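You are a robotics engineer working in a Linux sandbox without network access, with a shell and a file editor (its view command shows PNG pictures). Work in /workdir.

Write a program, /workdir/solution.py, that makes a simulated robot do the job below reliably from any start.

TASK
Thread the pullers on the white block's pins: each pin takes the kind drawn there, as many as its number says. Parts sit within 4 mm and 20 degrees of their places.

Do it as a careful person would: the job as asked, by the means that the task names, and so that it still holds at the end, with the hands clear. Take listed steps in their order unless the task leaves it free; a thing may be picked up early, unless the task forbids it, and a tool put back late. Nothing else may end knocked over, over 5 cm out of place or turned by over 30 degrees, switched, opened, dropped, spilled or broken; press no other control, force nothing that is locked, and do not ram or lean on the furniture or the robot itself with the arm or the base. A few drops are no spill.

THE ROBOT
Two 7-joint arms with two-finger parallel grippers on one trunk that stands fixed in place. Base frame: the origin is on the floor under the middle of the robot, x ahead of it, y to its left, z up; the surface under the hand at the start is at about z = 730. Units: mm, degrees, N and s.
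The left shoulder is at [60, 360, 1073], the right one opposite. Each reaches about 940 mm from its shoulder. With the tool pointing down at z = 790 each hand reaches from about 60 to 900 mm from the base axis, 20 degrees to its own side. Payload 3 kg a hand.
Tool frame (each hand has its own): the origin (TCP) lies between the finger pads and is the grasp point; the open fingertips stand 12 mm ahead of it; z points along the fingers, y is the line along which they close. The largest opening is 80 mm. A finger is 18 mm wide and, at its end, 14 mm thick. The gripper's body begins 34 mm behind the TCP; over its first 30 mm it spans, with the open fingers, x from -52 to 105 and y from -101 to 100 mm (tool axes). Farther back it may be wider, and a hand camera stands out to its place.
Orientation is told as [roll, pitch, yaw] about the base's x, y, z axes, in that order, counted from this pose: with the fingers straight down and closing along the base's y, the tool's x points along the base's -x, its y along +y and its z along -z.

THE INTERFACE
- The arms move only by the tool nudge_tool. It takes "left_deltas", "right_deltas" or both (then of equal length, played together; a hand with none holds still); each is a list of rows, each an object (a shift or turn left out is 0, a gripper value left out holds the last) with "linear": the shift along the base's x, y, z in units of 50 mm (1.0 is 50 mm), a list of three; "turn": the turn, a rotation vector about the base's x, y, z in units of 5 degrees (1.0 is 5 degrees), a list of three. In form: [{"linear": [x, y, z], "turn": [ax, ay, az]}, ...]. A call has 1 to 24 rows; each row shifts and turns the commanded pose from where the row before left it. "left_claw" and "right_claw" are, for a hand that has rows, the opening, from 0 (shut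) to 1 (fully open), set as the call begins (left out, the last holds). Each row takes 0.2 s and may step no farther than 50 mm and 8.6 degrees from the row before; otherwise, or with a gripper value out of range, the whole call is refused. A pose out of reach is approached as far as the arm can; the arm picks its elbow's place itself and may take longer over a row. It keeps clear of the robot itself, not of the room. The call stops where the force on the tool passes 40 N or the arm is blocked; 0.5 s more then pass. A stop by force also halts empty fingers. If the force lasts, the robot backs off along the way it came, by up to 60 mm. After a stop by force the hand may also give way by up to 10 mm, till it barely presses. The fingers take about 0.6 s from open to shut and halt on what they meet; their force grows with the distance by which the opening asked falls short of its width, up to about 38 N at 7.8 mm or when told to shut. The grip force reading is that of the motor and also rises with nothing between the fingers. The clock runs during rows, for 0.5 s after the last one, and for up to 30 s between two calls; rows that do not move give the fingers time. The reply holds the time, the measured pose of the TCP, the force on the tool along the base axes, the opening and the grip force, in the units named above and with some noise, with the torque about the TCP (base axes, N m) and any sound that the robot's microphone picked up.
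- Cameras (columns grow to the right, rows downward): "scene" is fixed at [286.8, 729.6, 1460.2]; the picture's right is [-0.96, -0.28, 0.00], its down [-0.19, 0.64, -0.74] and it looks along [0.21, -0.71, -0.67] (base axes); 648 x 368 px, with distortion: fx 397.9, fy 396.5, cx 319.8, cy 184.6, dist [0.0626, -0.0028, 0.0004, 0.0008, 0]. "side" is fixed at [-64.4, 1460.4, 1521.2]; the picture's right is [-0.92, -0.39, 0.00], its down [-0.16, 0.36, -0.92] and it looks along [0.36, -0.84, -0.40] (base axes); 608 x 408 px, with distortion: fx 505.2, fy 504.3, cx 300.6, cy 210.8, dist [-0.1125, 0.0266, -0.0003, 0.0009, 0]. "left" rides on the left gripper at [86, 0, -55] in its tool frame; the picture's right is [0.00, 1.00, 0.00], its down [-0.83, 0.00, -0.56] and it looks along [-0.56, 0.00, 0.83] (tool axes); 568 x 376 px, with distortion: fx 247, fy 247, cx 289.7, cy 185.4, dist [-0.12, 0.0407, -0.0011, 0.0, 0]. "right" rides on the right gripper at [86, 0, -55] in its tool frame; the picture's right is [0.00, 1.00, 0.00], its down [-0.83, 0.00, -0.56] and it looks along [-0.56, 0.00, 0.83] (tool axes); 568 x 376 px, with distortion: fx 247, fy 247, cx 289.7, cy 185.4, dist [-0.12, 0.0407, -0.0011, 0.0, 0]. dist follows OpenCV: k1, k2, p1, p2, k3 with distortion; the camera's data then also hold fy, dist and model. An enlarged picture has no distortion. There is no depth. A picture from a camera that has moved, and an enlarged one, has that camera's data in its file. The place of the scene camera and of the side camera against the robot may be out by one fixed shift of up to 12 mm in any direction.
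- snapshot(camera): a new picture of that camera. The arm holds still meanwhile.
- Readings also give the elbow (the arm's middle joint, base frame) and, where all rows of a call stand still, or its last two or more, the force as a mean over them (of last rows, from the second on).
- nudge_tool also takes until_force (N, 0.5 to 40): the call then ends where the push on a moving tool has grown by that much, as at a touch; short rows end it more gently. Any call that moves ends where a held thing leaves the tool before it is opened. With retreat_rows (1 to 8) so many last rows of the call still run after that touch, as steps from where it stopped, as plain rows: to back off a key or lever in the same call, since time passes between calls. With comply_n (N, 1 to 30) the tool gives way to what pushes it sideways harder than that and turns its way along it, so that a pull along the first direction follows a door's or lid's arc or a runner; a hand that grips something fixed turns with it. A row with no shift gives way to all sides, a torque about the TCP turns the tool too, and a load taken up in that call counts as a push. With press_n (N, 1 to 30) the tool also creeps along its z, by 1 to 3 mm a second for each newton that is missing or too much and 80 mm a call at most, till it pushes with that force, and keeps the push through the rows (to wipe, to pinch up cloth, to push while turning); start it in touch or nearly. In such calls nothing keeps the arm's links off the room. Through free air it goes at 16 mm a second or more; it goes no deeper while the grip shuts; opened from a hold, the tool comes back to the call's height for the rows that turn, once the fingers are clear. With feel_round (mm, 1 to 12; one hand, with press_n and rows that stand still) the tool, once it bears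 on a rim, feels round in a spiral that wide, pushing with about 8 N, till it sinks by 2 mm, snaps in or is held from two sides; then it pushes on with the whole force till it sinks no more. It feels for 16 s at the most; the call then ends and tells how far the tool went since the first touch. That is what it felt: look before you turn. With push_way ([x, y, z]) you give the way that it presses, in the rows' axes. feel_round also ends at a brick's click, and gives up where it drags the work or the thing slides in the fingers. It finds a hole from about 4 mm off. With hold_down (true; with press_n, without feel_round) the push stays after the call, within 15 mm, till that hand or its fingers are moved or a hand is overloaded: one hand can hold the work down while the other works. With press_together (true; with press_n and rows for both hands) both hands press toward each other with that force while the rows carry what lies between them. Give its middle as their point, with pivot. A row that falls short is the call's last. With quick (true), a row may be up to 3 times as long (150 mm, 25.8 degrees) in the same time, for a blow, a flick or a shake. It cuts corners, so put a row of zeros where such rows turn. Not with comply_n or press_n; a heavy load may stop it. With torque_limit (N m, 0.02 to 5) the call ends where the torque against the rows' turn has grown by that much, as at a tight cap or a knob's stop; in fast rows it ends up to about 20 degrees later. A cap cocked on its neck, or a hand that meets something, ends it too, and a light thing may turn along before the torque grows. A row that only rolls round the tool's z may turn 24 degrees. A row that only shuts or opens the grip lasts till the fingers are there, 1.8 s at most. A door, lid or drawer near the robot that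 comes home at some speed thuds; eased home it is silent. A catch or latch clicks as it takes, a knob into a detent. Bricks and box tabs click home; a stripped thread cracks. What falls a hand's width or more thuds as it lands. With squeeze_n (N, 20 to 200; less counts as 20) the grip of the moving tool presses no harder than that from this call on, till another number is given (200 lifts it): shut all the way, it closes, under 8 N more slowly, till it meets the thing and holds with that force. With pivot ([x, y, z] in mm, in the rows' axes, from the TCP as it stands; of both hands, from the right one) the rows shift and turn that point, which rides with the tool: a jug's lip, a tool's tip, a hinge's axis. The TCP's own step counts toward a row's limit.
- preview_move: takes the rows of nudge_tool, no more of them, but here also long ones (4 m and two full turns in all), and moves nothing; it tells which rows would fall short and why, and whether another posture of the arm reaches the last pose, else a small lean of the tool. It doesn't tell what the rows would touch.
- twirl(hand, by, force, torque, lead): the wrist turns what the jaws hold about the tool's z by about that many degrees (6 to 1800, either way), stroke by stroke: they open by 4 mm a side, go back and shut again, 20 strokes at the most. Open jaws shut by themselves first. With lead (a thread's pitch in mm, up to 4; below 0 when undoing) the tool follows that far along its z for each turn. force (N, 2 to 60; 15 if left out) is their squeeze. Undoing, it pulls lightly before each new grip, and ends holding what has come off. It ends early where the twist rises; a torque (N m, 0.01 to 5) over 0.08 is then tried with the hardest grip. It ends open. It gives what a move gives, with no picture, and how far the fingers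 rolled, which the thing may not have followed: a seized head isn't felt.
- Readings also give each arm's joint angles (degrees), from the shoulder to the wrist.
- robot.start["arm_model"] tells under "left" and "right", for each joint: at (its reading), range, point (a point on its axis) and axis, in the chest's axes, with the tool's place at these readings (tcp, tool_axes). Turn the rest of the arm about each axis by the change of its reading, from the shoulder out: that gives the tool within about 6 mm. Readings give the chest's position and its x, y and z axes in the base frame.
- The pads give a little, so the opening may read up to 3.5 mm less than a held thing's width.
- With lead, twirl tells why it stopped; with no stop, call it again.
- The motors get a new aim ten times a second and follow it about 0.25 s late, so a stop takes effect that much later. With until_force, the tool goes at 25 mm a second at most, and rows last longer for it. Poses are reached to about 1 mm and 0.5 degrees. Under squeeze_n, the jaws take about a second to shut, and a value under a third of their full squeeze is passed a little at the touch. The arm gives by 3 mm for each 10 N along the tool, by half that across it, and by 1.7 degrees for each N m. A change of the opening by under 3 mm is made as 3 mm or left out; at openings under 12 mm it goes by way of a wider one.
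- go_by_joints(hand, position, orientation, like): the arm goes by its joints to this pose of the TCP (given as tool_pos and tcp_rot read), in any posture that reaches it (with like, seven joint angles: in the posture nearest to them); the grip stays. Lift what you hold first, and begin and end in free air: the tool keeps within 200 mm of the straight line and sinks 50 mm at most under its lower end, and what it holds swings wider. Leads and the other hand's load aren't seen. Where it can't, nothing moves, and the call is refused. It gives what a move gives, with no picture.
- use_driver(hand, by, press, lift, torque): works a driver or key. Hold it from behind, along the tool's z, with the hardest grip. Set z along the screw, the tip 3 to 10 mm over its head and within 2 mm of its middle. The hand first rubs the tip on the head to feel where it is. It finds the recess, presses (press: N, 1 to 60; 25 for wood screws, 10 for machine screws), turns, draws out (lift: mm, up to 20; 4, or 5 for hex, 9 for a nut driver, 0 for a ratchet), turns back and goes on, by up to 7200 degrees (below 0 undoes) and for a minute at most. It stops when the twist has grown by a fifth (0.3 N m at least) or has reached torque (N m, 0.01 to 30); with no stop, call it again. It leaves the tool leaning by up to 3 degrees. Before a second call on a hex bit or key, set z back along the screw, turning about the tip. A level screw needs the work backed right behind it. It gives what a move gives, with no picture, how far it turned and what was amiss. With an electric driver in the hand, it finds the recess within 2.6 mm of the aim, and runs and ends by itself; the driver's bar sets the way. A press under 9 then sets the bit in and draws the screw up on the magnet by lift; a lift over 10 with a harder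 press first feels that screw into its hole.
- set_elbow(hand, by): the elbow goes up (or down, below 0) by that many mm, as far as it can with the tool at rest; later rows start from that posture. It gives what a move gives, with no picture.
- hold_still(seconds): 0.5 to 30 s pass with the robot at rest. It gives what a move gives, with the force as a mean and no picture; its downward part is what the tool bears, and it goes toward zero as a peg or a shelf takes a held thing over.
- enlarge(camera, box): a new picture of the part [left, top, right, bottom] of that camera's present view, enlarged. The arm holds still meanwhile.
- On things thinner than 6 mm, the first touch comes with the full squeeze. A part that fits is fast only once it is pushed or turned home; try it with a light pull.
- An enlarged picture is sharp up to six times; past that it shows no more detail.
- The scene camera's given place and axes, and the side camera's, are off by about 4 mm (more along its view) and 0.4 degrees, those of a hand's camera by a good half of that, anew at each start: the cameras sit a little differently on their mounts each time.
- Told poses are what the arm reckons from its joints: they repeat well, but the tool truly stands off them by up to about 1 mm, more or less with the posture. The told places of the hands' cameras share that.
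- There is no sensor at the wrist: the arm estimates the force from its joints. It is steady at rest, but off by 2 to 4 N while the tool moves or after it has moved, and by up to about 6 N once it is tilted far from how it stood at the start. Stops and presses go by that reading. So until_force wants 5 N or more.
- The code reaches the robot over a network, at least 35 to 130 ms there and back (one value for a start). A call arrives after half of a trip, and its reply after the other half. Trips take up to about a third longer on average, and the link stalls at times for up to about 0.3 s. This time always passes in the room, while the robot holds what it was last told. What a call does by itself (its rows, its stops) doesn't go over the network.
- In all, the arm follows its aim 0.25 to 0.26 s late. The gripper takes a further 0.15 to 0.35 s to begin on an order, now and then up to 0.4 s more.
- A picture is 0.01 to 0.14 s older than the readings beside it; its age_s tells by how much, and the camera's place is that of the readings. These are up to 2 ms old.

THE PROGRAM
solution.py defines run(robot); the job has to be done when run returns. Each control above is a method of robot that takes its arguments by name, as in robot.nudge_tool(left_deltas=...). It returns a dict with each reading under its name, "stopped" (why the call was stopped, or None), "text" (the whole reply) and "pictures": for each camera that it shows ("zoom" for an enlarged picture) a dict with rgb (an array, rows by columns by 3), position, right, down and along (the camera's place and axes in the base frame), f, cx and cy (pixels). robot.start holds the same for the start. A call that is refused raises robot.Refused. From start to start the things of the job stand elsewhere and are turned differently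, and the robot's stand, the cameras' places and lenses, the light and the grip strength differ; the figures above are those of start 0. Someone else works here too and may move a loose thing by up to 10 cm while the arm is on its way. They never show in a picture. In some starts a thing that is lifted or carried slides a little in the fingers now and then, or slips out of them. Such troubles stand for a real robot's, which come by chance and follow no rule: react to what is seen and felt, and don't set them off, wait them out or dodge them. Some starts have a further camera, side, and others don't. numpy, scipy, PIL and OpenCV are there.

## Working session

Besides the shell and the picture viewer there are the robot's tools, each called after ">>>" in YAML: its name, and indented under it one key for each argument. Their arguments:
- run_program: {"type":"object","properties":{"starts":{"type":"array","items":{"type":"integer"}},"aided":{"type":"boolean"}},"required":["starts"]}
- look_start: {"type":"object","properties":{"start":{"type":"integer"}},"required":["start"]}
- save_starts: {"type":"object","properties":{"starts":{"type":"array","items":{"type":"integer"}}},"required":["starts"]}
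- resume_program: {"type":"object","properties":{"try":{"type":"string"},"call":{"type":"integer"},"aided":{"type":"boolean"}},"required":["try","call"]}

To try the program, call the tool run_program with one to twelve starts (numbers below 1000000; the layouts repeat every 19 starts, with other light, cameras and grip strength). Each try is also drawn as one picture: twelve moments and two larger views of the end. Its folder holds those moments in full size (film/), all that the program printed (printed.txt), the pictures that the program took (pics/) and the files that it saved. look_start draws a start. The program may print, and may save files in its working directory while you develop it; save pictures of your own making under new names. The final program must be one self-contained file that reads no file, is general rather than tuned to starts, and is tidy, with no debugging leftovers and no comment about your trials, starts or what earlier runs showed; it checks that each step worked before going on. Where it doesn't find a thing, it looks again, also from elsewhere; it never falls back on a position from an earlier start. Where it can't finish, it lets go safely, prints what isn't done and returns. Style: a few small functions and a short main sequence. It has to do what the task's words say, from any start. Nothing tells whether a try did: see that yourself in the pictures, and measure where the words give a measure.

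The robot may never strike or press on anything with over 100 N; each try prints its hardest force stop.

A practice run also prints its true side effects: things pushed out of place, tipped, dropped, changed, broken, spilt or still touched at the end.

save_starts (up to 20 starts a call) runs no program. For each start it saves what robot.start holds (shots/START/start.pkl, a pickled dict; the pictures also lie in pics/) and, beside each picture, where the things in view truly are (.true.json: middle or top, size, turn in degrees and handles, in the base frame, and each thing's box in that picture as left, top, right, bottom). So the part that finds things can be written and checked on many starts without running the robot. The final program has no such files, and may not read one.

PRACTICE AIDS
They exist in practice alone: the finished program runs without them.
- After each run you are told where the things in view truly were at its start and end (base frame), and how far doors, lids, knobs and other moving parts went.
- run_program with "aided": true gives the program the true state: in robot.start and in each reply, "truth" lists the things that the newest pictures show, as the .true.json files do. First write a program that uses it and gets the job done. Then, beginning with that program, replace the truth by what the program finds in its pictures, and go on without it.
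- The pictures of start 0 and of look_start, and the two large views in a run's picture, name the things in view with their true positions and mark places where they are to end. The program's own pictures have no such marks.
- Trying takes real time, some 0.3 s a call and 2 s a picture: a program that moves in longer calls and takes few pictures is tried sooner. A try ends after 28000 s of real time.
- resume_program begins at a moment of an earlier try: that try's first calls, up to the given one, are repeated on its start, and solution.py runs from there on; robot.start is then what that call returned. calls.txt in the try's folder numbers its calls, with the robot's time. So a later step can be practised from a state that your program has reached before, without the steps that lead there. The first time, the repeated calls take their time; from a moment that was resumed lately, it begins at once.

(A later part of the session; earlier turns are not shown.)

```bash
cd /workdir; ls; cat dev/build.py; cat dev/dbg.py; sed -n 1,330p src/main.py
```

```text
dev
pics
runs
shots
solution.py
src
start0
v
import sys,re
s=open('/workdir/src/main.py').read()
if sys.argv[1]=='final':
    s=''.join(l for l in s.splitlines(True) if not l.rstrip().endswith('#D'))
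else:
    s=s+'\n\n'+open('/workdir/dev/dbg.py').read()
open(sys.argv[2] if len(sys.argv)>2 else '/workdir/solution.py','w').write(s)
compile(s,'solution.py','exec')
print(len(s.splitlines()),'lines')
import pickle as _pickle, traceback as _tb, time as _time
_LOG=[]; _OUT=[]; _N=[0,0.,0]
def _fmt(a):
    if isinstance(a,np.ndarray): return '['+' '.join(f'{x:.1f}' for x in a.ravel())+']'
    if isinstance(a,(float,np.floating)): return f'{a:.2f}'
    return str(a)
def dbg(*a):
    if _OUT: _OUT[0].write(f'{_N[0]:4d} {_N[1]:6.1f} '+' '.join(map(_fmt,a))+'\n'); _OUT[0].flush()
def keep(tag,views,kind=None,pose=None,**more):
    if not _OUT: return
    dbg(f'  #{len(_LOG)} {tag}',kind,pose,*[x for k,v in more.items() if k!='hand' for x in (k,v)])
    _LOG.append(dict(tag=tag,kind=kind,pose=None if pose is None else np.array(pose),call=_N[0],views=[({k:x for k,x in v.args[0].items() if k!='rgb'},*v.args[1:]) for v in views],**more))
def dump(table,hands):
    import os
    if not os.path.exists('table.pkl'):
        st=dict(hands[0].robot.start); st['pictures']={k:st['pictures'][k] for k in('left','right')}
        _pickle.dump(dict(block=table.block,board=table.board,card=table.card,clutter=np.packbits(table.clutter),pins=[dict(vars(p)) for p in table.pins],pullers=[dict(vars(p)) for p in table.pullers],errors=[h.error for h in hands],start=st),open('table.pkl','wb'))
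class _Spy:
    def __init__(s,robot): s._r=robot; s.start=robot.start; s.Refused=robot.Refused
    def __getattr__(s,name):
        def call(**kw):
            _N[0]+=1
            r=getattr(s._r,name)(**kw); _N[1]=r.get('time_s',_N[1])
            for p in (r.get('pictures') or {}).values(): p['n']=_N[2]; _N[2]+=1
            odd=[l for l in r['text'].split('\n') if any(w in l for w in('reach','sound','hear','thud','left the','leaves','blocked','limit','slip','slid')) and 'every row' not in l]
            if odd:
                h='left' if 'left_deltas' in kw or kw.get('hand')=='left' else 'right'
                dbg('    !',name,' | '.join(odd)[:200],r.get(h+'_tool_pos'),r.get(h+'_tcp_rot'),r.get(h+'_joint angles'))
            return r
        return call
_run=run
def run(robot):
    _OUT.append(open('out.txt','w'))
    try: _run(_Spy(robot))
    except Exception:
        dbg(_tb.format_exc()); raise
    finally:
        dbg('cpu',_time.process_time()); _pickle.dump(_LOG,open('log.pkl','wb'))
"""Thread the bag pullers on the pins of the white block.

Things are found by matching their known edges to the hand cameras' pictures. A height map
of the table tells how the hand can take each puller. Poses are (x, y, z, yaw, pitch, roll)
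in mm and degrees. A puller's origin is under its eye, with x toward its tail; a hand's is
its TCP, with z up the fingers and x away from its camera.
"""
from dataclasses import dataclass

import cv2
import numpy as np
from scipy import ndimage
from scipy.optimize import least_squares
from scipy.spatial.transform import Rotation

TABLE_TOP, BOARD_TOP, TRAY_FLOOR, TRAY_RIM, BLOCK_TOP, PIN_TOP = 730.0, 739.0, 743.0, 761.0, 784.0, 810.0
BLOCK_HALF, BOARD_HALF, TRAY_HALF = (94, 144.5), (167.2, 424.5), (162.5, 117.5)
TRAY_WALL, TRAY_PLACES = 4, (-300, 300)
CARD_HALF, CARD_HEIGHT, CARD_SLOPE = 215, 270, 1.73
PIN_PITCH, FREE_SIDEWAYS, FREE_IN_FRONT = (58, 92), 520, 20
THICKNESS, FINGERTIP, EYE_TO_GRIP = 5.0, 12.0, -3.0
FLANKS = {
    "ribbed": [(5.4, 4.4), (9, 7.5), (33, 7.5), (35, 5.5)],
    "teardrop": [(5.3, 4.5), (18, 10), (24, 11), (28.8, 9), (32, 5), (33, 0)],
    "long": [(5.4, 4.4), (16, 6.7), (27, 6.8), (38, 4.9), (46, 2.4), (48, 1)],
}
SLOT = [(19, -1.8), (35, -1.8), (36.3, 0), (35, 1.8), (19, 1.8), (17.7, 0), (19, -1.8)]
GLYPHS = {
    1: "02880 07980 00880 00880 00880 00880 00880",
    2: "28982 79397 66197 00683 05930 49622 79997",
    3: "38983 79397 00496 00794 55098 78397 38982",
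    4: "00792 04992 18692 58092 99999 22393 00192",
    5: "79996 79220 79882 56398 33098 79397 38982",
}
RNG = np.random.default_rng(0)


class Blocked(Exception):
    """A move that should have been free was stopped."""


# Geometry

def grid(*axes):
    return np.stack(np.meshgrid(*axes, indexing="ij"), -1).reshape(-1, len(axes)).astype(float)


def span(half, step):
    return np.arange(-(half // step), half // step + 1) * step


def wrapped(angle):
    return (angle + 180) % 360 - 180


def turns(poses):
    return Rotation.from_euler("ZYX", np.asarray(poses)[..., 3:], degrees=True).as_matrix()


def placed(points, pose):
    return np.asarray(points) @ turns(pose).T + pose[:3]


def compose(first, second):
    turn = Rotation.from_matrix(turns(first) @ turns(second))
    return np.r_[placed(second[:3], first), turn.as_euler("ZYX", degrees=True)]


def inverse(pose):
    turn = turns(pose).T
    return np.r_[-turn @ pose[:3], Rotation.from_matrix(turn).as_euler("ZYX", degrees=True)]


def shifted(pose, x=0, y=0, z=0):
    return pose + [x, y, z, 0, 0, 0]


def at_height(pose, z):
    return shifted(pose, z=z - pose[2])


def path_through(poses):
    return np.concatenate([np.linspace(one, other, 40) for one, other in zip(poses, poses[1:])])


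def lean(poses):
    return np.hypot(poses[..., 4], poses[..., 5])


def arc(radius, start=0, end=360):
    angles = np.radians(np.linspace(start, end, 25))
    return radius * np.c_[np.cos(angles), np.sin(angles)]


def rectangle(half, y=0, inset=0):
    return np.array([(1, 1), (1, -1), (-1, -1), (-1, 1), (1, 1)]) * (np.array(half) - inset) + (0, y)


def level(line, z):
    return np.c_[line, np.full(len(line), z)]


def wire(line, step, foot=False):
    """Rows of point, tangent and a flag for foot edges, which show only on the camera's side."""
    line = np.asarray(line, float)
    run_length = np.r_[0, np.cumsum(np.linalg.norm(np.diff(line, axis=0), axis=1))]
    count = round(run_length[-1] / step)
    marks = (np.arange(count) + 0.5) * run_length[-1] / count
    behind, points, ahead = (np.transpose([np.interp(marks + d, run_length, c) for c in line.T]) for d in (-.1, 0, .1))
    tangents = (ahead - behind) / np.linalg.norm(ahead - behind, axis=1, keepdims=True)
    return np.c_[points, tangents, np.full(count, foot)].astype(np.float32)


def widened(edges, by):
    moved = edges.copy()
    moved[:, :2] += by * np.c_[-edges[:, 4], edges[:, 3]]
    return moved


def puller_wire(kind):
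    outline, top = OUTLINES[kind], THICKNESS - 0.45
    parts = [widened(wire(level(outline, top), 1.5), -0.15), wire(level(arc(3.65), top), 0.8),
             wire(level(outline, 0.6), 3, True), wire(level(arc(3.5), 0.6), 2, True)]
    return np.concatenate(parts + [wire(level(SLOT, top), 2.5)] * (kind == "long"))


def pinches(kind):
    """Ways to pinch a puller: the pads' middle (x, y), their heading, the width, the contact's offset."""
    points, rows = wire(level(OUTLINES[kind], 0), 0.5)[:, :3], []
    for heading in range(0, 180, 6):
        frame = turns([0, 0, 0, heading, 0, 0])
        along, across, _ = (points @ frame).T
        for middle in np.arange(np.ceil(along.min()), along.max(), 2):
            pad, beyond = abs(along - middle) < 7, abs(along - middle) < 10
            high, low = across[pad].max(), across[pad].min()
            one, other = along[pad & (across > high - 0.15)], along[pad & (across < low + 0.15)]
            skew = max(one.min() - other.max(), other.min() - one.max()) / (high - low)
            if np.ptp(across[beyond]) < high - low + 0.3 and skew < 0.15:
                place = frame @ (middle, (high + low) / 2, 0)
                rows.append((*place[:2], heading, high - low, (one.mean() + other.mean()) / 2 - middle))
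    return np.array(rows)


def hand_underside():
    """Points under the shut hand, and for each the way it moves along y as the fingers open."""
    fingers = [(-9, 9, -3, 14.5, -FINGERTIP)] + [(-12, 12, 12, 13 + h * 2 / 3, h) for h in (5, 10, 15, 20)]
    body = [(-32, 32, 0, 102, 32), (32, 52, 0, 17, 39), (-110, -32, 0, 17, 44), (-60, 60, 55, 60, 105),
            (-60, -55, 0, 60, 105), (55, 60, 0, 60, 105)]
    rows = []
    for patches, opens in ((fingers, 1), (body, 0)):
        for x0, x1, y0, y1, z in patches:
            rows.append(grid(*(np.linspace(a, b, int((b - a) / 6) + 2) for a, b in ((x0, x1), (y0, y1))), [z], [opens]))
    return np.concatenate(rows + [row * (1, -1, 1, -1) for row in rows])


OUTLINES = {kind: np.r_[arc(7, -40, -320), flank, np.multiply(flank[::-1], (1, -1))] for kind, flank in FLANKS.items()}
PULLERS = {kind: puller_wire(kind) for kind in FLANKS}
DRAWINGS = {kind: np.concatenate([widened(wire(level(line, 0), 1.5), by) for by in (-0.45, 0.45)])
            for kind, line in OUTLINES.items()}
PINCHES = {kind: pinches(kind) for kind in FLANKS}
UNDERSIDE = hand_underside()
BLOCK = wire(level(rectangle(BLOCK_HALF), BLOCK_TOP), 8)
BOARD = np.concatenate(
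    [wire(level(rectangle(BOARD_HALF), BOARD_TOP), 20)]
    + [wire(level(rectangle(TRAY_HALF, y, inset), TRAY_RIM), 25) for y in TRAY_PLACES for inset in (0, TRAY_WALL)])
CARD = wire([(150 / CARD_SLOPE, CARD_HALF, TABLE_TOP + 150), (0, CARD_HALF, TABLE_TOP),
             (0, -CARD_HALF, TABLE_TOP), (150 / CARD_SLOPE, -CARD_HALF, TABLE_TOP + 150)], 8)


# Vision

def camera_frame(picture, error):
    axes = np.array([picture["right"], picture["down"], picture["along"]])
    return picture["position"] + error[:3] @ axes, Rotation.from_rotvec(error[3:], degrees=True).as_matrix() @ axes


def pixels(picture, error, points):
    place, axes = camera_frame(picture, error)
    seen = (points - place) @ axes.T
    x, y = np.clip(seen[..., :2] / np.maximum(seen[..., 2:], 1), -3, 3).T
    k1, k2, p1, p2, k3 = picture.get("dist", np.zeros(5))
    r = x * x + y * y
    bend = 1 + r * (k1 + r * (k2 + r * k3)) + 2 * p1 * y + 2 * p2 * x
    return np.stack([picture["f"] * (x * bend + p2 * r) + picture["cx"],
                     picture.get("fy", picture["f"]) * (y * bend + p1 * r) + picture["cy"]]).T


def disc(radius):
    return cv2.getStructuringElement(cv2.MORPH_ELLIPSE, (int(2 * radius) | 1,) * 2)


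def depth_in(mask):
    return cv2.distanceTransform(np.uint8(mask), cv2.DIST_L2, 5)


class View:
    """A picture redrawn on the level plane through `centre`, with the direction of its edges."""

    def __init__(self, picture, error, centre, half, scale=None):
        self.args = (picture, np.array(error), np.array(centre), half, scale)  #D
        half = np.broadcast_to(half, 2)
        self.picture, self.place = picture, camera_frame(picture, error)[0]
        self.scale = float(scale or 1.1 * picture["f"] / np.linalg.norm(centre - self.place))
        self.corner = centre - np.r_[half, 0]
        cells = np.dstack(np.meshgrid(*(np.arange(int(2 * h * self.scale)) for h in half)))
        source = pixels(picture, error, self.world(cells)).astype(np.float32)
        self.rgb = cv2.remap(picture["rgb"], source, None, cv2.INTER_CUBIC, borderMode=cv2.BORDER_REPLICATE)
        self.valid = ((source > 1) & (source < np.array(picture["rgb"].shape[1::-1]) - 2)).all(2)
        smooth = cv2.GaussianBlur(np.log(self.rgb.astype(np.float32) + 20), (0, 0), 0.7)
        gx, gy = (cv2.Scharr(smooth, -1, *way) / 32 * self.valid[..., None] for way in ((1, 0), (0, 1)))
        xx, yy, xy = (gx * gx).mean(2), (gy * gy).mean(2), (gx * gy).mean(2)
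        self.strength = np.sqrt(xx + yy)
        self.grain = float(np.median(self.strength[self.valid])) if self.valid.any() else 0.0
        norm = cv2.dilate(xx + yy, np.ones((3, 3))) + (3 * self.grain) ** 2 + 0.012 ** 2
        self.fields = {0: np.dstack([xx - yy, 2 * xy]) / norm[..., None]}

    def world(self, cells, z=None):
        """Where cells of the view lie, on its own plane or at height z."""
        points = self.corner + np.insert(np.asarray(cells) / self.scale, 2, 0, axis=-1)
        if z is None:
            return points
        return self.place + (points - self.place) * (z - self.place[2]) / (self.corner[2] - self.place[2])

    def cells(self, points):
        ray = points - self.place
        on_plane = self.place[:2] + ray[..., :2] * (self.corner[2] - self.place[2]) / ray[..., 2:]
        return (on_plane - self.corner[:2]) * self.scale

    def field(self, blur):
        if blur not in self.fields:
            field = cv2.GaussianBlur(self.fields[0], (0, 0), blur) * float(np.hypot(1, blur))
            self.fields[blur] = field / np.maximum(1, np.linalg.norm(field, axis=2, keepdims=True))
        return self.fields[blur]

    def match(self, edges, poses, slack):
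        """How well (up to 1) the edges lie on the picture's at each pose, give or take `slack` mm."""
        poses = np.reshape(poses, (-1, 6))
        turn = turns(poses).astype(np.float32)
        rays = turn @ edges[:, :3].T + (poses[:, :3] - self.place).astype(np.float32)[..., None]
        tangents = turn @ edges[:, 3:6].T
        x, y = rays[:, 0] / rays[:, 2], rays[:, 1] / rays[:, 2]
        dx, dy = tangents[:, 0] - x * tangents[:, 2], tangents[:, 1] - y * tangents[:, 2]
        x0, y0, depth = ((self.place - self.corner) * self.scale).tolist()
        blur = 0 if slack * self.scale < 0.7 else 2 ** round(np.log2(slack * self.scale))
        field = cv2.remap(self.field(blur), x0 - depth * x, y0 - depth * y, cv2.INTER_LINEAR)
        agree = (field[..., 0] * (dy * dy - dx * dx) - field[..., 1] * 2 * dx * dy) / (dx * dx + dy * dy + 1e-9)
        outward = turn[..., :2] @ np.c_[-edges[:, 4], edges[:, 3]].T
        shown = (edges[:, 6] == 0) | ((outward * rays).sum(1) < 0)
        return (agree * shown).sum(1) / shown.sum(1)


def match(views, edges, poses, slack=0.3):
    return np.mean([view.match(edges, poses, slack) for view in views], 0)


def refine(views, edges, pose, spread, rounds=14, count=160):
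    """The best pose near `pose`, and its score, by a random search that narrows from `spread`."""
    pose, free = np.array(pose, float), np.array(spread) > 0
    covariance = np.diag(np.square(spread, dtype=float)[free])
    size = abs(edges[:, :2]).max() / 100
    levers = np.array([1, 1, 0.3, size, size / 4, size / 10])[free]
    weights = np.log((count // 6 + 0.5) / np.arange(1, count // 6 + 1))
    weights /= weights.sum()
    for _ in range(rounds):
        steps = RNG.standard_normal((count, free.sum())) @ np.linalg.cholesky(covariance).T
        poses = np.tile(pose, (count, 1))
        poses[:, free] += steps
        slack = 0.3 * np.sqrt(np.diag(covariance) @ levers ** 2)
        best = steps[np.argsort(np.maximum(0, lean(poses) - 50) - match(views, edges, poses, slack))[:len(weights)]]
        pose[free] += weights @ best
        covariance = 0.25 * covariance + 0.75 * (best.T * weights) @ best
    return pose, match(views, edges, pose)[0]


def search(views, edges, about, reach, step):
    """The best level pose within `reach` (x, y, yaw) of `about`, and its score."""
    offsets = grid(*map(span, reach, step))
    poses = np.tile(np.array(about, float), (len(offsets), 1))
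    poses[:, [0, 1, 3]] += offsets
    scores = np.concatenate([match(views, edges, part, step[0] / 2) for part in np.array_split(poses, len(poses) // 4000 + 1)])
    fits = []
    for _ in range(6):
        best = scores.argmax()
        fits.append(refine(views, edges, poses[best], np.array([*step[:2], 0, step[2], 0, 0]) / 2, 9, 90))
        scores[(abs(offsets - offsets[best]) <= 1.5 * np.array(step)).all(1)] = -1
    return max(fits, key=lambda fit: fit[1])


def blue_marks(view):
    """The digits printed in blue on a lighter ground, each as the points of its ink."""
    image = cv2.GaussianBlur(view.rgb, (0, 0), 0.5).astype(np.float32) + 5
    ink = image / cv2.morphologyEx(image, cv2.MORPH_CLOSE, np.ones((int(16 * view.scale) | 1,) * 2))
    blueness = np.log(ink[..., 2] / ink[..., :2].mean(2))
    labels, _ = ndimage.label((ink[..., 0] < 0.6) & (blueness > 0.05))
    inside, marks = ndimage.binary_erosion(view.valid, iterations=2), []
    for label, box in enumerate(ndimage.find_objects(labels), 1):
        mask = labels[box] == label
        if (60 < mask.sum() / view.scale ** 2 < 400 and 18 < max(mask.shape) / view.scale < 33
                and blueness[box][mask].mean() > 0.16 and inside[box].all()):
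            marks.append(view.world(np.argwhere(mask)[:, ::-1] + (box[1].start, box[0].start)))
    return marks


def read_digit(ink, pose):
    along, up, _ = (ink @ turns(pose)).T
    along, up = (values - (values.min() + values.max()) / 2 for values in (along, up))
    cells = np.histogram2d(-up, along, (7, 5), [(-12.6, 12.6), (-7, 7)])[0].ravel()
    return max(GLYPHS, key=lambda digit: np.corrcoef(cells, [int(c) for c in GLYPHS[digit] if c != " "])[0, 1])


def eye_cells(view):
    """Cells of the view where a puller's eye may be."""
    offsets = grid(*[span(int(9 * view.scale), 1)] * 2) / view.scale
    radii, side = np.hypot(*offsets.T) + 1e-6, round(np.sqrt(len(offsets)))
    rings = [np.exp(-2 * (radii - radius) ** 2) for radius in (3.6, 6.9)]
    ring = sum(r / r.sum() for r in rings) / 2 / radii ** 2
    y, x = offsets.T
    field = view.field(2 ** round(np.log2(max(1, view.scale / 2))))
    score = sum(cv2.filter2D(field[..., i], -1, (ring * k).reshape(side, side)) for i, k in enumerate((x * x - y * y, 2 * x * y)))
    return np.argwhere((score == ndimage.maximum_filter(score, int(6 * view.scale))) & (score > 0.22))[:, ::-1]


def quality(view, kind, pose):
    """The poorest match among a puller's eye and its two flanks."""
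    top = PULLERS[kind][PULLERS[kind][:, 6] == 0]
    eye = np.hypot(top[:, 0], top[:, 1]) < 7.2
    return min(view.match(top[part], pose, 0.4)[0] for part in (eye, ~eye & (top[:, 1] > 0), ~eye & (top[:, 1] < 0)))


def identify(view, eyes):
```

```bash
cd /workdir; sed -n 330,800p src/main.py
```

```text
def identify(view, eyes):
    """The puller that fits best with its eye at one of these places."""
    poses = np.array([(*eye, *turn) for eye in eyes for turn in grid(range(0, 360, 6), (0, -20, 20), (0, -33, 33))])
    fits = []
    for kind, edges in PULLERS.items():
        start = poses[view.match(edges, poses, 0.8).argmax()]
        pose, score = refine([view], edges, start, (0.7, 0.7, 0, 3, 8, 12), 9, 90)
        fits.append((score, Puller(kind, pose, quality(view, kind, pose))))
    return max(fits, key=lambda fit: fit[0])[1]


# The table and what is on it

@dataclass(eq=False)
class Puller:
    kind: str
    pose: np.ndarray
    quality: float = 0.0
    tries: int = 0
    misses: int = 0

    def outline(self, z=THICKNESS):
        return placed(level(OUTLINES[self.kind], z), self.pose)

    def middle(self):
        return placed(((FLANKS[self.kind][-1][0] - 7) / 2, 0, THICKNESS / 2), self.pose)


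@dataclass(eq=False)
class Pin:
    kind: str
    wanted: int
    pose: np.ndarray
    digit: np.ndarray
    digit_area: float
    count: int = 0
    in_doubt: bool = False

    def seat(self, below):
        return shifted(self.pose, z=below * THICKNESS)


class Table:
    """What has been found so far, and maps of it with one cell to the mm."""
    CORNER, SHAPE = np.array([100, -900]), (1800, 1200)

    def __init__(self):
        self.block = self.board = self.card = None
        self.pins, self.pullers = [], []
        self.clutter = np.zeros(self.SHAPE, np.uint8)
        self.heights = np.full(self.SHAPE, TABLE_TOP, np.float32)

    @property
    def middle(self):
        return 0.0 if self.block is None else self.block[1]

    def lookup(self, chart, points):
        x, y = np.moveaxis(np.rint(points[..., :2] - self.CORNER).astype(int), -1, 0)
        return chart[y.clip(0, self.SHAPE[0] - 1), x.clip(0, self.SHAPE[1] - 1)]

    def paint(self, chart, points, value):
        corners = np.rint((points[:, :2] - self.CORNER) * 16).astype(np.int32)
        cv2.fillPoly(chart, [corners], float(value), shift=4)

    def redraw(self):
        """Draw the heights of all that stays in its place."""
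        slabs = []
        if self.board is not None:
            slabs.append((self.board, rectangle(BOARD_HALF), BOARD_TOP))
            for y in TRAY_PLACES:
                slabs += [(self.board, rectangle(TRAY_HALF, y, 0.5), TRAY_RIM),
                          (self.board, rectangle(TRAY_HALF, y, TRAY_WALL + 0.5), TRAY_FLOOR)]
        slabs.append((self.block, rectangle(BLOCK_HALF), BLOCK_TOP))
        for pin in self.pins:
            slabs += [(pin.pose, OUTLINES[pin.kind], pin.seat(pin.count)[2]), (pin.pose, arc(3), PIN_TOP)]
        for depth in range(0, 200, 2):
            slabs.append((self.card, rectangle((150 - depth / 2, CARD_HALF + 8)) + (144 + depth / 2, 0),
                          TABLE_TOP + min(CARD_HEIGHT, 4 + depth * CARD_SLOPE)))
        self.heights[:] = TABLE_TOP
        for pose, line, z in slabs:
            self.paint(self.heights, placed(level(line, 0), pose), z)

    def follow(self, block):
        """Move the board and all that is on it along with the block."""
        motion = compose(block, inverse(self.block))
        self.block, self.board = block, compose(motion, self.board)
        for pin in self.pins:
            pin.pose, pin.digit = compose(motion, pin.pose), placed(pin.digit, motion)
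        for puller in self.pullers:
            if puller.pose[2] > TABLE_TOP + THICKNESS:
                puller.pose = compose(motion, puller.pose)
        shift = placed(np.r_[self.CORNER, 0], motion)[:2] - self.CORNER
        self.clutter = cv2.warpAffine(self.clutter, np.c_[turns(motion)[:2, :2], shift], self.SHAPE[::-1])
        self.redraw()

    def obstacles(self, but=None):
        """The heights with the loose things on top."""
        chart = self.heights + np.float32(10) * self.clutter
        for puller in self.pullers:
            if puller is not but:
                layer = np.zeros_like(chart)
                self.paint(layer, puller.outline(), puller.outline()[:, 2].max())
                np.maximum(chart, layer, out=chart)
        return chart

    def lowest(self, chart, poses, openings):
        """The TCP's height at which the hand comes down on the chart, for each pose."""
        points = np.tile(UNDERSIDE[:, :3], (len(poses), 1, 1))
        points[..., 1] += np.multiply.outer(openings, UNDERSIDE[:, 3]) / 2
        points = points @ turns(poses).transpose(0, 2, 1)
        return (self.lookup(chart, points + poses[:, None, :3]) - points[..., 2]).max(1)

    def in_sight(self, cameras, target):
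        line = target + np.linspace(0.03, 1, 100)[:, None] * (cameras[..., None, :] - target)
        return (self.lookup(self.heights, line) < line[..., 2] + 3).all(-1)

    def open_pins(self, kind):
        return [pin for pin in self.pins if pin.kind == kind and pin.count < pin.wanted and not pin.in_doubt]

    def on_block(self, point, margin=0):
        return (abs(placed(point[:3], inverse(self.block))[:2]) < np.add(BLOCK_HALF, margin)).all()

    def doubt(self, point):
        """Distrust the count of the pin nearest to a mishap over the block."""
        if self.on_block(point):
            min(self.pins, key=lambda pin: np.linalg.norm((placed((12, 0, 0), pin.pose) - point[:3])[:2])).in_doubt = True

    def note_pullers(self, view):
        """Enter the loose pullers that a view shows, and return them."""
        seen = []
        for cell in eye_cells(view):
            floor = next(z for z in (BLOCK_TOP, TRAY_FLOOR, BOARD_TOP, TABLE_TOP)
                         if z <= self.lookup(self.heights, view.world(cell, z + THICKNESS)))
            floors = floor + THICKNESS * np.arange(4 if floor == BLOCK_TOP else 1)
            puller = identify(view, [view.world(cell, z + THICKNESS) - (0, 0, THICKNESS) for z in floors])
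            if not any(np.linalg.norm((view.world(cell, pin.seat(n)[2]) - pin.pose[:3])[:2]) < 5
                       and abs(wrapped(puller.pose[3] - pin.pose[3])) < 13
                       for pin in self.pins if pin.count <= pin.wanted for n in range(pin.count + 1)):
                seen.append(puller)
        noted = []
        for new in sorted(seen, key=lambda puller: -puller.quality):
            near = [old for old in self.pullers if np.linalg.norm((old.middle() - new.middle())[:2]) < 11]
            if new.quality < 0.33 or any(old in noted for old in near):
                continue
            if not near:
                self.pullers.append(new)
            elif new.quality > near[0].quality - 0.2:
                near[0].kind, near[0].pose, near[0].quality = new.kind, new.pose, new.quality
            noted.append((near or [new])[0])
        return noted

    def find_again(self, puller, view):
        """Enter what a view shows; tell whether this puller is among it, in its place or another."""
        before = list(self.pullers)
        noted = self.note_pullers(view)
        twins = [new for new in noted if new.kind == puller.kind and new not in before]
        if twins and puller not in noted:
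            puller.pose, puller.quality = twins[0].pose, twins[0].quality
            self.pullers.remove(twins[0])
        self.note_clutter(view)
        return puller in noted or bool(twins)

    def note_clutter(self, view):
        """Map whatever else lies about: patches of sharp edges that no known thing explains."""
        known = np.zeros(view.valid.shape, np.uint8)
        solids = [np.r_[puller.outline(0), puller.outline()] for puller in self.pullers]
        solids.append(placed(np.r_[level(rectangle(BLOCK_HALF), BOARD_TOP), level(rectangle(BLOCK_HALF), PIN_TOP)], self.block))
        for y in TRAY_PLACES:
            rims = [level(rectangle(TRAY_HALF, y, inset), z) for inset in (0, TRAY_WALL) for z in (BOARD_TOP, TRAY_RIM)]
            solids += [placed(np.concatenate([rim[i:i + 2] for rim in rims]), self.board) for i in range(4)]
        for solid in solids:
            cv2.fillConvexPoly(known, cv2.convexHull(np.rint(view.cells(solid)).astype(np.int32)), 1)
        known = cv2.dilate(known, disc(3 * view.scale))
        sharp = np.uint8(view.strength > max(0.1 / view.scale, 4 * view.grain)) & ~known
        mask = np.uint8(ndimage.binary_fill_holes(cv2.morphologyEx(sharp, cv2.MORPH_CLOSE, disc(1.5 * view.scale)))) & ~known
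        mask = cv2.dilate(cv2.erode(mask, disc(4.5 * view.scale)), disc(3.5 * view.scale))
        cells = np.argwhere(ndimage.binary_erosion(view.valid, iterations=int(12 * view.scale)))
        x, y = np.rint(view.world(cells[:, ::-1])[:, :2] - self.CORNER).astype(int).T
        self.clutter[y.clip(0, self.SHAPE[0] - 1), x.clip(0, self.SHAPE[1] - 1)] = mask[tuple(cells.T)]


# The arms

class Hand:
    """One arm with its gripper and its camera."""

    def __init__(self, robot, name, table):
        self.robot, self.name, self.table, self.reply = robot, name, table, robot.start
        self.side = 1 if name == "left" else -1
        model = robot.start["arm_model"][name]
        self.shoulder = robot.start["chest position"] + np.dot(model["point"][0], robot.start["chest axes"])
        self.posture = list(self.read("joint angles"))
        self.lens = robot.start["pictures"][name]
        self.error = np.zeros(6)
        place, axes = camera_frame(self.lens, self.error)
        self.camera, self.camera_axes = placed(place, inverse(self.pose)), axes @ turns(self.pose)
        self.other, self.parked = None, False

    def read(self, key):
        return self.reply[f"{self.name}_{key}"]

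    @property
    def pose(self):
        return self.unwound(np.r_[self.read("tool_pos"), self.read("tcp_rot")[::-1]])

    def twist(self, poses):
        """The last joint's angle from the middle of its range."""
        way = poses[..., :2] - self.shoulder[:2]
        return wrapped(self.side * (poses[..., 3] - np.degrees(np.arctan2(way[..., 1], way[..., 0]))) + 45)

    def unwound(self, pose):
        way = pose[:2] - self.shoulder[:2]
        yaw = np.degrees(np.arctan2(way[1], way[0])) + self.side * (self.twist(pose) - 45)
        return np.r_[pose[:3], yaw, pose[4:]]

    def reaches(self, poses, slack=0):
        """Tell which poses are within the arm's reach and within the free room round the block."""
        up = turns(poses)[..., 2]
        wrist = poses[..., :3] + 207 * up
        rise = ((wrist - self.shoulder) * up).sum(-1)
        stretch = np.hypot(rise, np.linalg.norm(wrist - self.shoulder - rise[..., None] * up, axis=-1) - 88)
        aside = np.maximum(abs(poses[..., 1] - self.table.middle), abs(wrist[..., 1] - self.table.middle))
        return ((stretch > 255 - slack) & (stretch < 702 + slack) & (abs(self.twist(poses)) < 150 + slack)
                & (aside < FREE_SIDEWAYS + slack))

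    def nudge(self, rows, opening=None, **options):
        """Play rows; tell whether they all ran."""
        if opening is not None:
            options[f"{self.name}_claw"] = min(1.0, float(opening) / 80)
        for first in range(0, len(rows), 24):
            self.reply = self.robot.nudge_tool(**{f"{self.name}_deltas": rows[first:first + 24]}, **options)
            if self.reply["stopped"]:
                return False
        return True

    def move(self, *goals, step=45, **options):
        """Go straight from goal to goal; tell whether nothing stopped the hand."""
        rows, here = [], self.pose
        for goal in map(self.unwound, goals):
            count = int(max(np.linalg.norm((goal - here)[:3]) / step, np.linalg.norm((goal - here)[3:]) / 7.5)) + 1
            path = Rotation.from_matrix(turns(np.linspace(here, goal, count + 1)))
            rows += [{"linear": ((goal - here)[:3] / count / 50).tolist(), "turn": (turn / 5).tolist()}
                     for turn in (path[1:] * path[:-1].inv()).as_rotvec(degrees=True)] + [{}]
            here = goal
        return self.nudge(rows[:-1], **options)

    def is_at(self, goal, within):
        gap = wrapped(self.pose - goal)
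        return np.linalg.norm(gap[:2]) < within and abs(gap[2:]).max() < within + 1

    def settle(self, goal):
        for _ in range(3):
            if not self.is_at(goal, 0.5):
                self.move(goal)
        if not self.is_at(goal, 2):
            raise Blocked(f"the {self.name} hand does not get to its place")

    def touch(self, z):
        """Go down gently to height z; tell whether something was met before."""
        goal = at_height(self.pose, z)
        if self.pose[2] > z + 14 and not self.move(shifted(goal, z=10), step=5, until_force=8):
            return True
        return not self.move(goal, step=1.2, until_force=6)

    def grip(self, opening):
        self.nudge([{}] * 6, opening)

    def holds(self):
        return self.read("finger_gap") > 3 and self.read("finger_force") > 8

    def route(self, goal):
        """Poses that lead to a goal within reach, if need be by a level one nearer the shoulder."""
        start, halfway = self.pose, (self.pose + goal) / 2 * (1, 1, 1, 1, 0, 0)
        inward = (self.shoulder - halfway[:3])[:2] / np.linalg.norm((self.shoulder - halfway[:3])[:2])
        routes = [[goal]] + [[shifted(halfway, *pull * inward), goal] for pull in (0, 60, -60, 120, 180)]
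        return max(routes, key=lambda route: self.reaches(path_through([start, *route]), 5).mean())

    def travel(self, goal, opening=None):
        """Go to a pose over the top of everything on the way."""
        route, gap = self.route(self.unwound(goal)), self.read("finger_gap")
        way, chart = path_through([self.pose, *route]), cv2.dilate(self.table.heights, np.ones((41, 41)))
        clear = 22 + max(self.table.lowest(chart, way, np.full(len(way), wide)).max() for wide in (gap, opening or 0))
        route = [at_height(pose, max(pose[2], clear)) for pose in route] + [goal] * int(goal[2] < clear)
        self.parked = False
        if self.pose[2] < clear - 1 and not self.move(at_height(self.pose, clear)):
            raise Blocked(self.reply["stopped"])
        if not self.move(*route, opening=opening) or not self.is_at(goal, 6):
            raise Blocked(self.reply["stopped"] or f"the {self.name} hand does not get to its place")

    def park(self):
        """Go to rest at the robot's side, and untwist the upper arm there."""
        if not self.parked:
            aside = 0 if self.table.block is None else np.clip(self.side * self.table.middle + 90, 0, 170)
            rest = np.r_[self.shoulder + (400, aside * self.side, -20), 0, 0, 0]
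            self.travel(rest)
            if abs(self.read("joint angles")[2]) > 30:
                self.reply = self.robot.go_by_joints(hand=self.name, position=rest[:3].tolist(),
                                                     orientation=[0, 0, 0], like=self.posture)
            self.parked = True

    def take_over(self):
        self.other.park()
        if abs(self.read("joint angles")[2]) > 50:
            self.park()

    def snapshot(self):
        return self.robot.snapshot(camera=self.name)["pictures"][self.name]

    def view(self, centre, half, past_fingers=False):
        """An enlarged view of the square round a point, from where the hand is."""
        pose = self.pose
        right, down, along = self.camera_axes @ turns(pose).T
        lens = dict(self.lens, position=placed(self.camera, pose), right=right, down=down, along=along)
        frame = np.array(lens["rgb"].shape[1::-1], float)
        limit = frame if past_fingers else frame * (1, 0.66)
        corners = pixels(lens, self.error, centre + level(arc(1) * half, 0)).clip(0, limit)
        size = frame * np.clip((np.ptp(corners, axis=0) / frame).max(), 1 / 6, limit[1] / frame[1])
        corner = np.clip((corners.min(0) + corners.max(0) - size) / 2, 0, limit - size)
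        box = np.r_[corner, corner + size].round().astype(int).tolist()
        return View(self.robot.enlarge(camera=self.name, box=box)["pictures"]["zoom"], self.error, centre, half)

    def aim(self, target, half, distance, yaws=range(0, 360, 20), least_slant=0.0):
        """Bring the camera as nearly over a point as the arm allows; tell whether it could."""
        slants = np.r_[[(0, 0)], np.concatenate([arc(slant)[:-1:2] for slant in (0.2, 0.4, 0.7, 1.1)])]
        options = grid(range(len(slants)), yaws, (-10, 0, 10, 20, 30))
        ways = level(slants[options[:, 0].astype(int)], 1)
        cameras = target + distance * ways / np.linalg.norm(ways, axis=1, keepdims=True)
        poses = np.c_[cameras, options[:, 1:], np.zeros(len(options))]
        turn = turns(poses)
        poses[:, :3] -= turn @ self.camera
        ahead, aside, up = np.einsum("nij,ni->jn", turn, target - cameras)
        angle, slant = np.degrees(np.arctan2(ahead, -up)), np.hypot(*ways[:, :2].T)
        cut_off = np.maximum(0, abs(angle - 23) + np.degrees(np.arctan(half / distance)) - 26)
        cost = (100 * slant + 3 * cut_off + 30 * abs(aside) / distance
                + 0.1 * abs(self.twist(poses) - self.twist(self.pose)))
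        usable = np.flatnonzero(self.reaches(poses) & (slant >= least_slant) & (abs(angle - 23) < 22))
        usable = usable[np.argsort(cost[usable])[:200]]
        if len(usable):
            chart = cv2.dilate(self.table.heights, np.ones((21, 21)))
            usable = usable[self.table.lowest(chart, poses[usable], np.full(len(usable), 80)) + 15 < poses[usable, 2]]
        if not len(usable):
            return False
        best = usable[np.argmin(cost[usable] + 100 * ~self.table.in_sight(cameras[usable], target))]
        self.travel(poses[best], None if self.holds() else 80)
        return True


# Finding the job

def nearer(hands, point):
    return min(hands, key=lambda hand: np.linalg.norm(hand.shoulder - point))


def find_block(table, hands):
    """Find the block and the card behind it from high up; tell whether they were seen."""
    taken = []
    for x, y in ((520, 130), (520, -130), (620, 250), (620, -250), (440, 60), (440, -60)):
        hand = nearer(hands, (x, y, TABLE_TOP))
        hand.take_over()
        hand.travel(np.array([x, y, 1080, 0, 8, 0.0]), 80)
        taken.append((hand.snapshot(), hand))
        views = [View(picture, by.error, np.array([650, 0, BLOCK_TOP]), (400, 560), 0.9) for picture, by in taken]
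        marks = [mark.mean(0) for view in views for mark in blue_marks(view)]
        if len(taken) % 2 == 0 and len(marks) > 5:
            table.block, score = search(views, BLOCK, (*np.median(marks, 0)[:2], 0, 0, 0, 0), (100, 130, 45), (5, 5, 2.5))
            table.card, card_score = search(views, CARD, compose(table.block, np.array([220, 0, 0, 0, 0, 0])),
                                            (100, 250, 24), (5, 12, 2))
            keep("block", views, None, table.block, score=score, card=table.card, card_score=card_score)  #D
            if score > 0.3:
                table.redraw()
                return True
    return False


def calibrate(hand, table):
    """Work out how the camera truly sits from the block's grid of digits; tell whether all views agree."""
    hand.take_over()
    centre, sightings = placed((0, 0, BLOCK_TOP), table.block), []
    for yaw, distance, slant in ((70, 170, 0.3), (0, 300, 0), (-60, 170, 0.3), (-110, 280, 0), (-170, 170, 0.3)):
        if hand.aim(centre + (-20, 50 * hand.side, 0), 40, distance, hand.side * yaw + span(20, 10), slant):
            view = View(hand.snapshot(), hand.error, centre, 190, 2)
            sightings.append((view.picture, np.reshape([mark.mean(0) for mark in blue_marks(view)], (-1, 3))))
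    sightings = [(picture, spots) for picture, spots in sightings if len(spots) > 2]
    if len(sightings) < 3:
        return False
    steps = [placed(spots, inverse(table.block))[:, :2] / PIN_PITCH for _, spots in sightings]
    phase = np.angle(np.exp(2j * np.pi * np.concatenate(steps)).sum(0)) / (2 * np.pi)

    def misfit(guess):
        gaps = [guess[:6] / (12, 12, 12, 1.2, 1.2, 1.2)]
        for (picture, spots), step, arm_error in zip(sightings, steps, guess[9:].reshape(-1, 6)):
            nodes = level((np.rint(step - phase) + phase) * PIN_PITCH, BLOCK_TOP)
            nodes = placed(nodes, np.r_[guess[6:8], 0, guess[8], 0, 0])
            gap = pixels(picture, guess[:6] + arm_error, nodes) - pixels(picture, hand.error, spots)
            gap *= np.linalg.norm(nodes - picture["position"], axis=1, keepdims=True) / picture["f"]
            gaps += [gap.ravel(), arm_error / (2, 2, 2, 0.3, 0.3, 0.3)]
        return np.concatenate(gaps)

    guess = np.r_[hand.error, table.block[[0, 1, 3]], np.zeros(6 * len(sightings))]
    for loss in ("soft_l1", "cauchy"):
        guess = least_squares(misfit, guess, loss=loss, f_scale=0.4).x
    agree = np.percentile(abs(misfit(guess)), 85) < 0.8 and abs(guess[9:]).max() < 4
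    dbg("calibrated", hand.name, len(sightings), guess[:3], guess[3:6] * 10, np.percentile(abs(misfit(guess)), 85), abs(guess[9:]).max(), guess[6:9])  #D
    hand.error = guess[:6] if agree else hand.error
    return agree


def read_pins(hand, table):
    """Read each pin's kind, place and number off the block; tell whether all were plain to see."""
    centre = placed((0, 0, BLOCK_TOP), table.block)
    hand.take_over()
    for distance, yaws in ((300, (0, 180)), (340, range(0, 360, 20)), (260, range(0, 360, 20))):
        if not hand.aim(centre, 110, distance, yaws):
            continue
        view = hand.view(centre, np.array([125, 185]))
        table.block = refine([view], BLOCK, table.block, (3, 3, 0, 1, 0, 0))[0]
        pins = []
        for ink in blue_marks(view):
            digit = ink.mean(0)
            poses = np.array([compose(np.r_[digit, yaw, 0, 0], np.array([away, 0, 0, 0, 0, 0]))
                              for yaw in range(0, 360, 5) for away in range(17, 27, 2)])
            fits = [(kind, *refine([view], edges, poses[view.match(edges, poses, 1).argmax()], (1.5, 1.5, 0, 3, 0, 0)))
                    for kind, edges in DRAWINGS.items()]
            kind, pose, score = max(fits, key=lambda fit: fit[2])
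            if score > 0.3:
                pins.append(Pin(kind, read_digit(ink, pose), pose, digit, len(ink) / view.scale ** 2))
                dbg("pin", kind, pins[-1].wanted, pose[:4], pose[:2] - table.block[:2], *[fit[2] for fit in fits])  #D
        keep("pins", [view], None, table.block)  #D
        table.pins = max(table.pins, pins, key=len)
        places = np.array([placed(pin.pose[:3], inverse(table.block))[:2] for pin in table.pins]).reshape(-1, 2)
        lines = [1 + (np.diff(np.sort(values)) > 20).sum() for values in places.T]
        if len(places) > 4 and len(places) == np.prod(lines) and abs(places.mean(0)).max() < 25:
            table.redraw()
            return True
    return False


def follow_block(hand):
    """Look whether the block still stands where it stood, and if not, follow it."""
    table = hand.table
    centre = placed((0, 0, BLOCK_TOP), table.block)
    hand.take_over()
    if hand.aim(centre, 110, 340, (0, 180)):
        view = View(hand.snapshot(), hand.error, centre, (230, 290), 0.9)
        block = search([view], BLOCK, table.block, (110, 110, 25), (5, 5, 2.5))[0]
        view = hand.view(placed((0, 0, BLOCK_TOP), block), np.array([125, 185]))
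        block, score = refine([view], BLOCK, block, (2, 2, 0, 1, 0, 0))
        keep("follow", [view], None, block, score=score, by=(block - table.block)[[0, 1, 3]])  #D
        if score > 0.3 and abs(placed(BLOCK[:, :3], block) - placed(BLOCK[:, :3], table.block)).max() > 3.5:
            dbg("   MOVED")  #D
            table.follow(block)


def survey(table, hands, offset=(0, 0)):
    """Look the table over from above, patch by patch."""
    views, coarse, half = [], [], np.array([130, 195])
    rows = np.arange(table.block[0] - 170 + offset[0], 940, 170)
    for column, y in enumerate(table.block[1] + offset[1] + np.array([-400, -135, 135, 400])):
        hand = nearer(hands, (0, y - table.block[1] - offset[1], 0))
        hand.take_over()
        for x in rows[::1 - 2 * (column % 2)]:
            target = np.array([x, y, TRAY_FLOOR + 2])
            if table.lookup(table.heights, target - (70, 0, 0)) < PIN_TOP + 1 and hand.aim(target, 120, 365, (0, 180)):
                views.append(hand.view(target, half))
                coarse.append(View(views[-1].picture, hand.error, target, half, 0.7))
    if table.board is None:
        table.board, score = search(coarse, BOARD, table.block, (60, 60, 3), (4, 4, 1))
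        table.board = refine(views, BOARD, table.board, (1, 1, 0, 0.1, 0, 0))[0]
        dbg("board", table.board, table.board - table.block, score)  #D
        table.redraw()
    for view in views:
```

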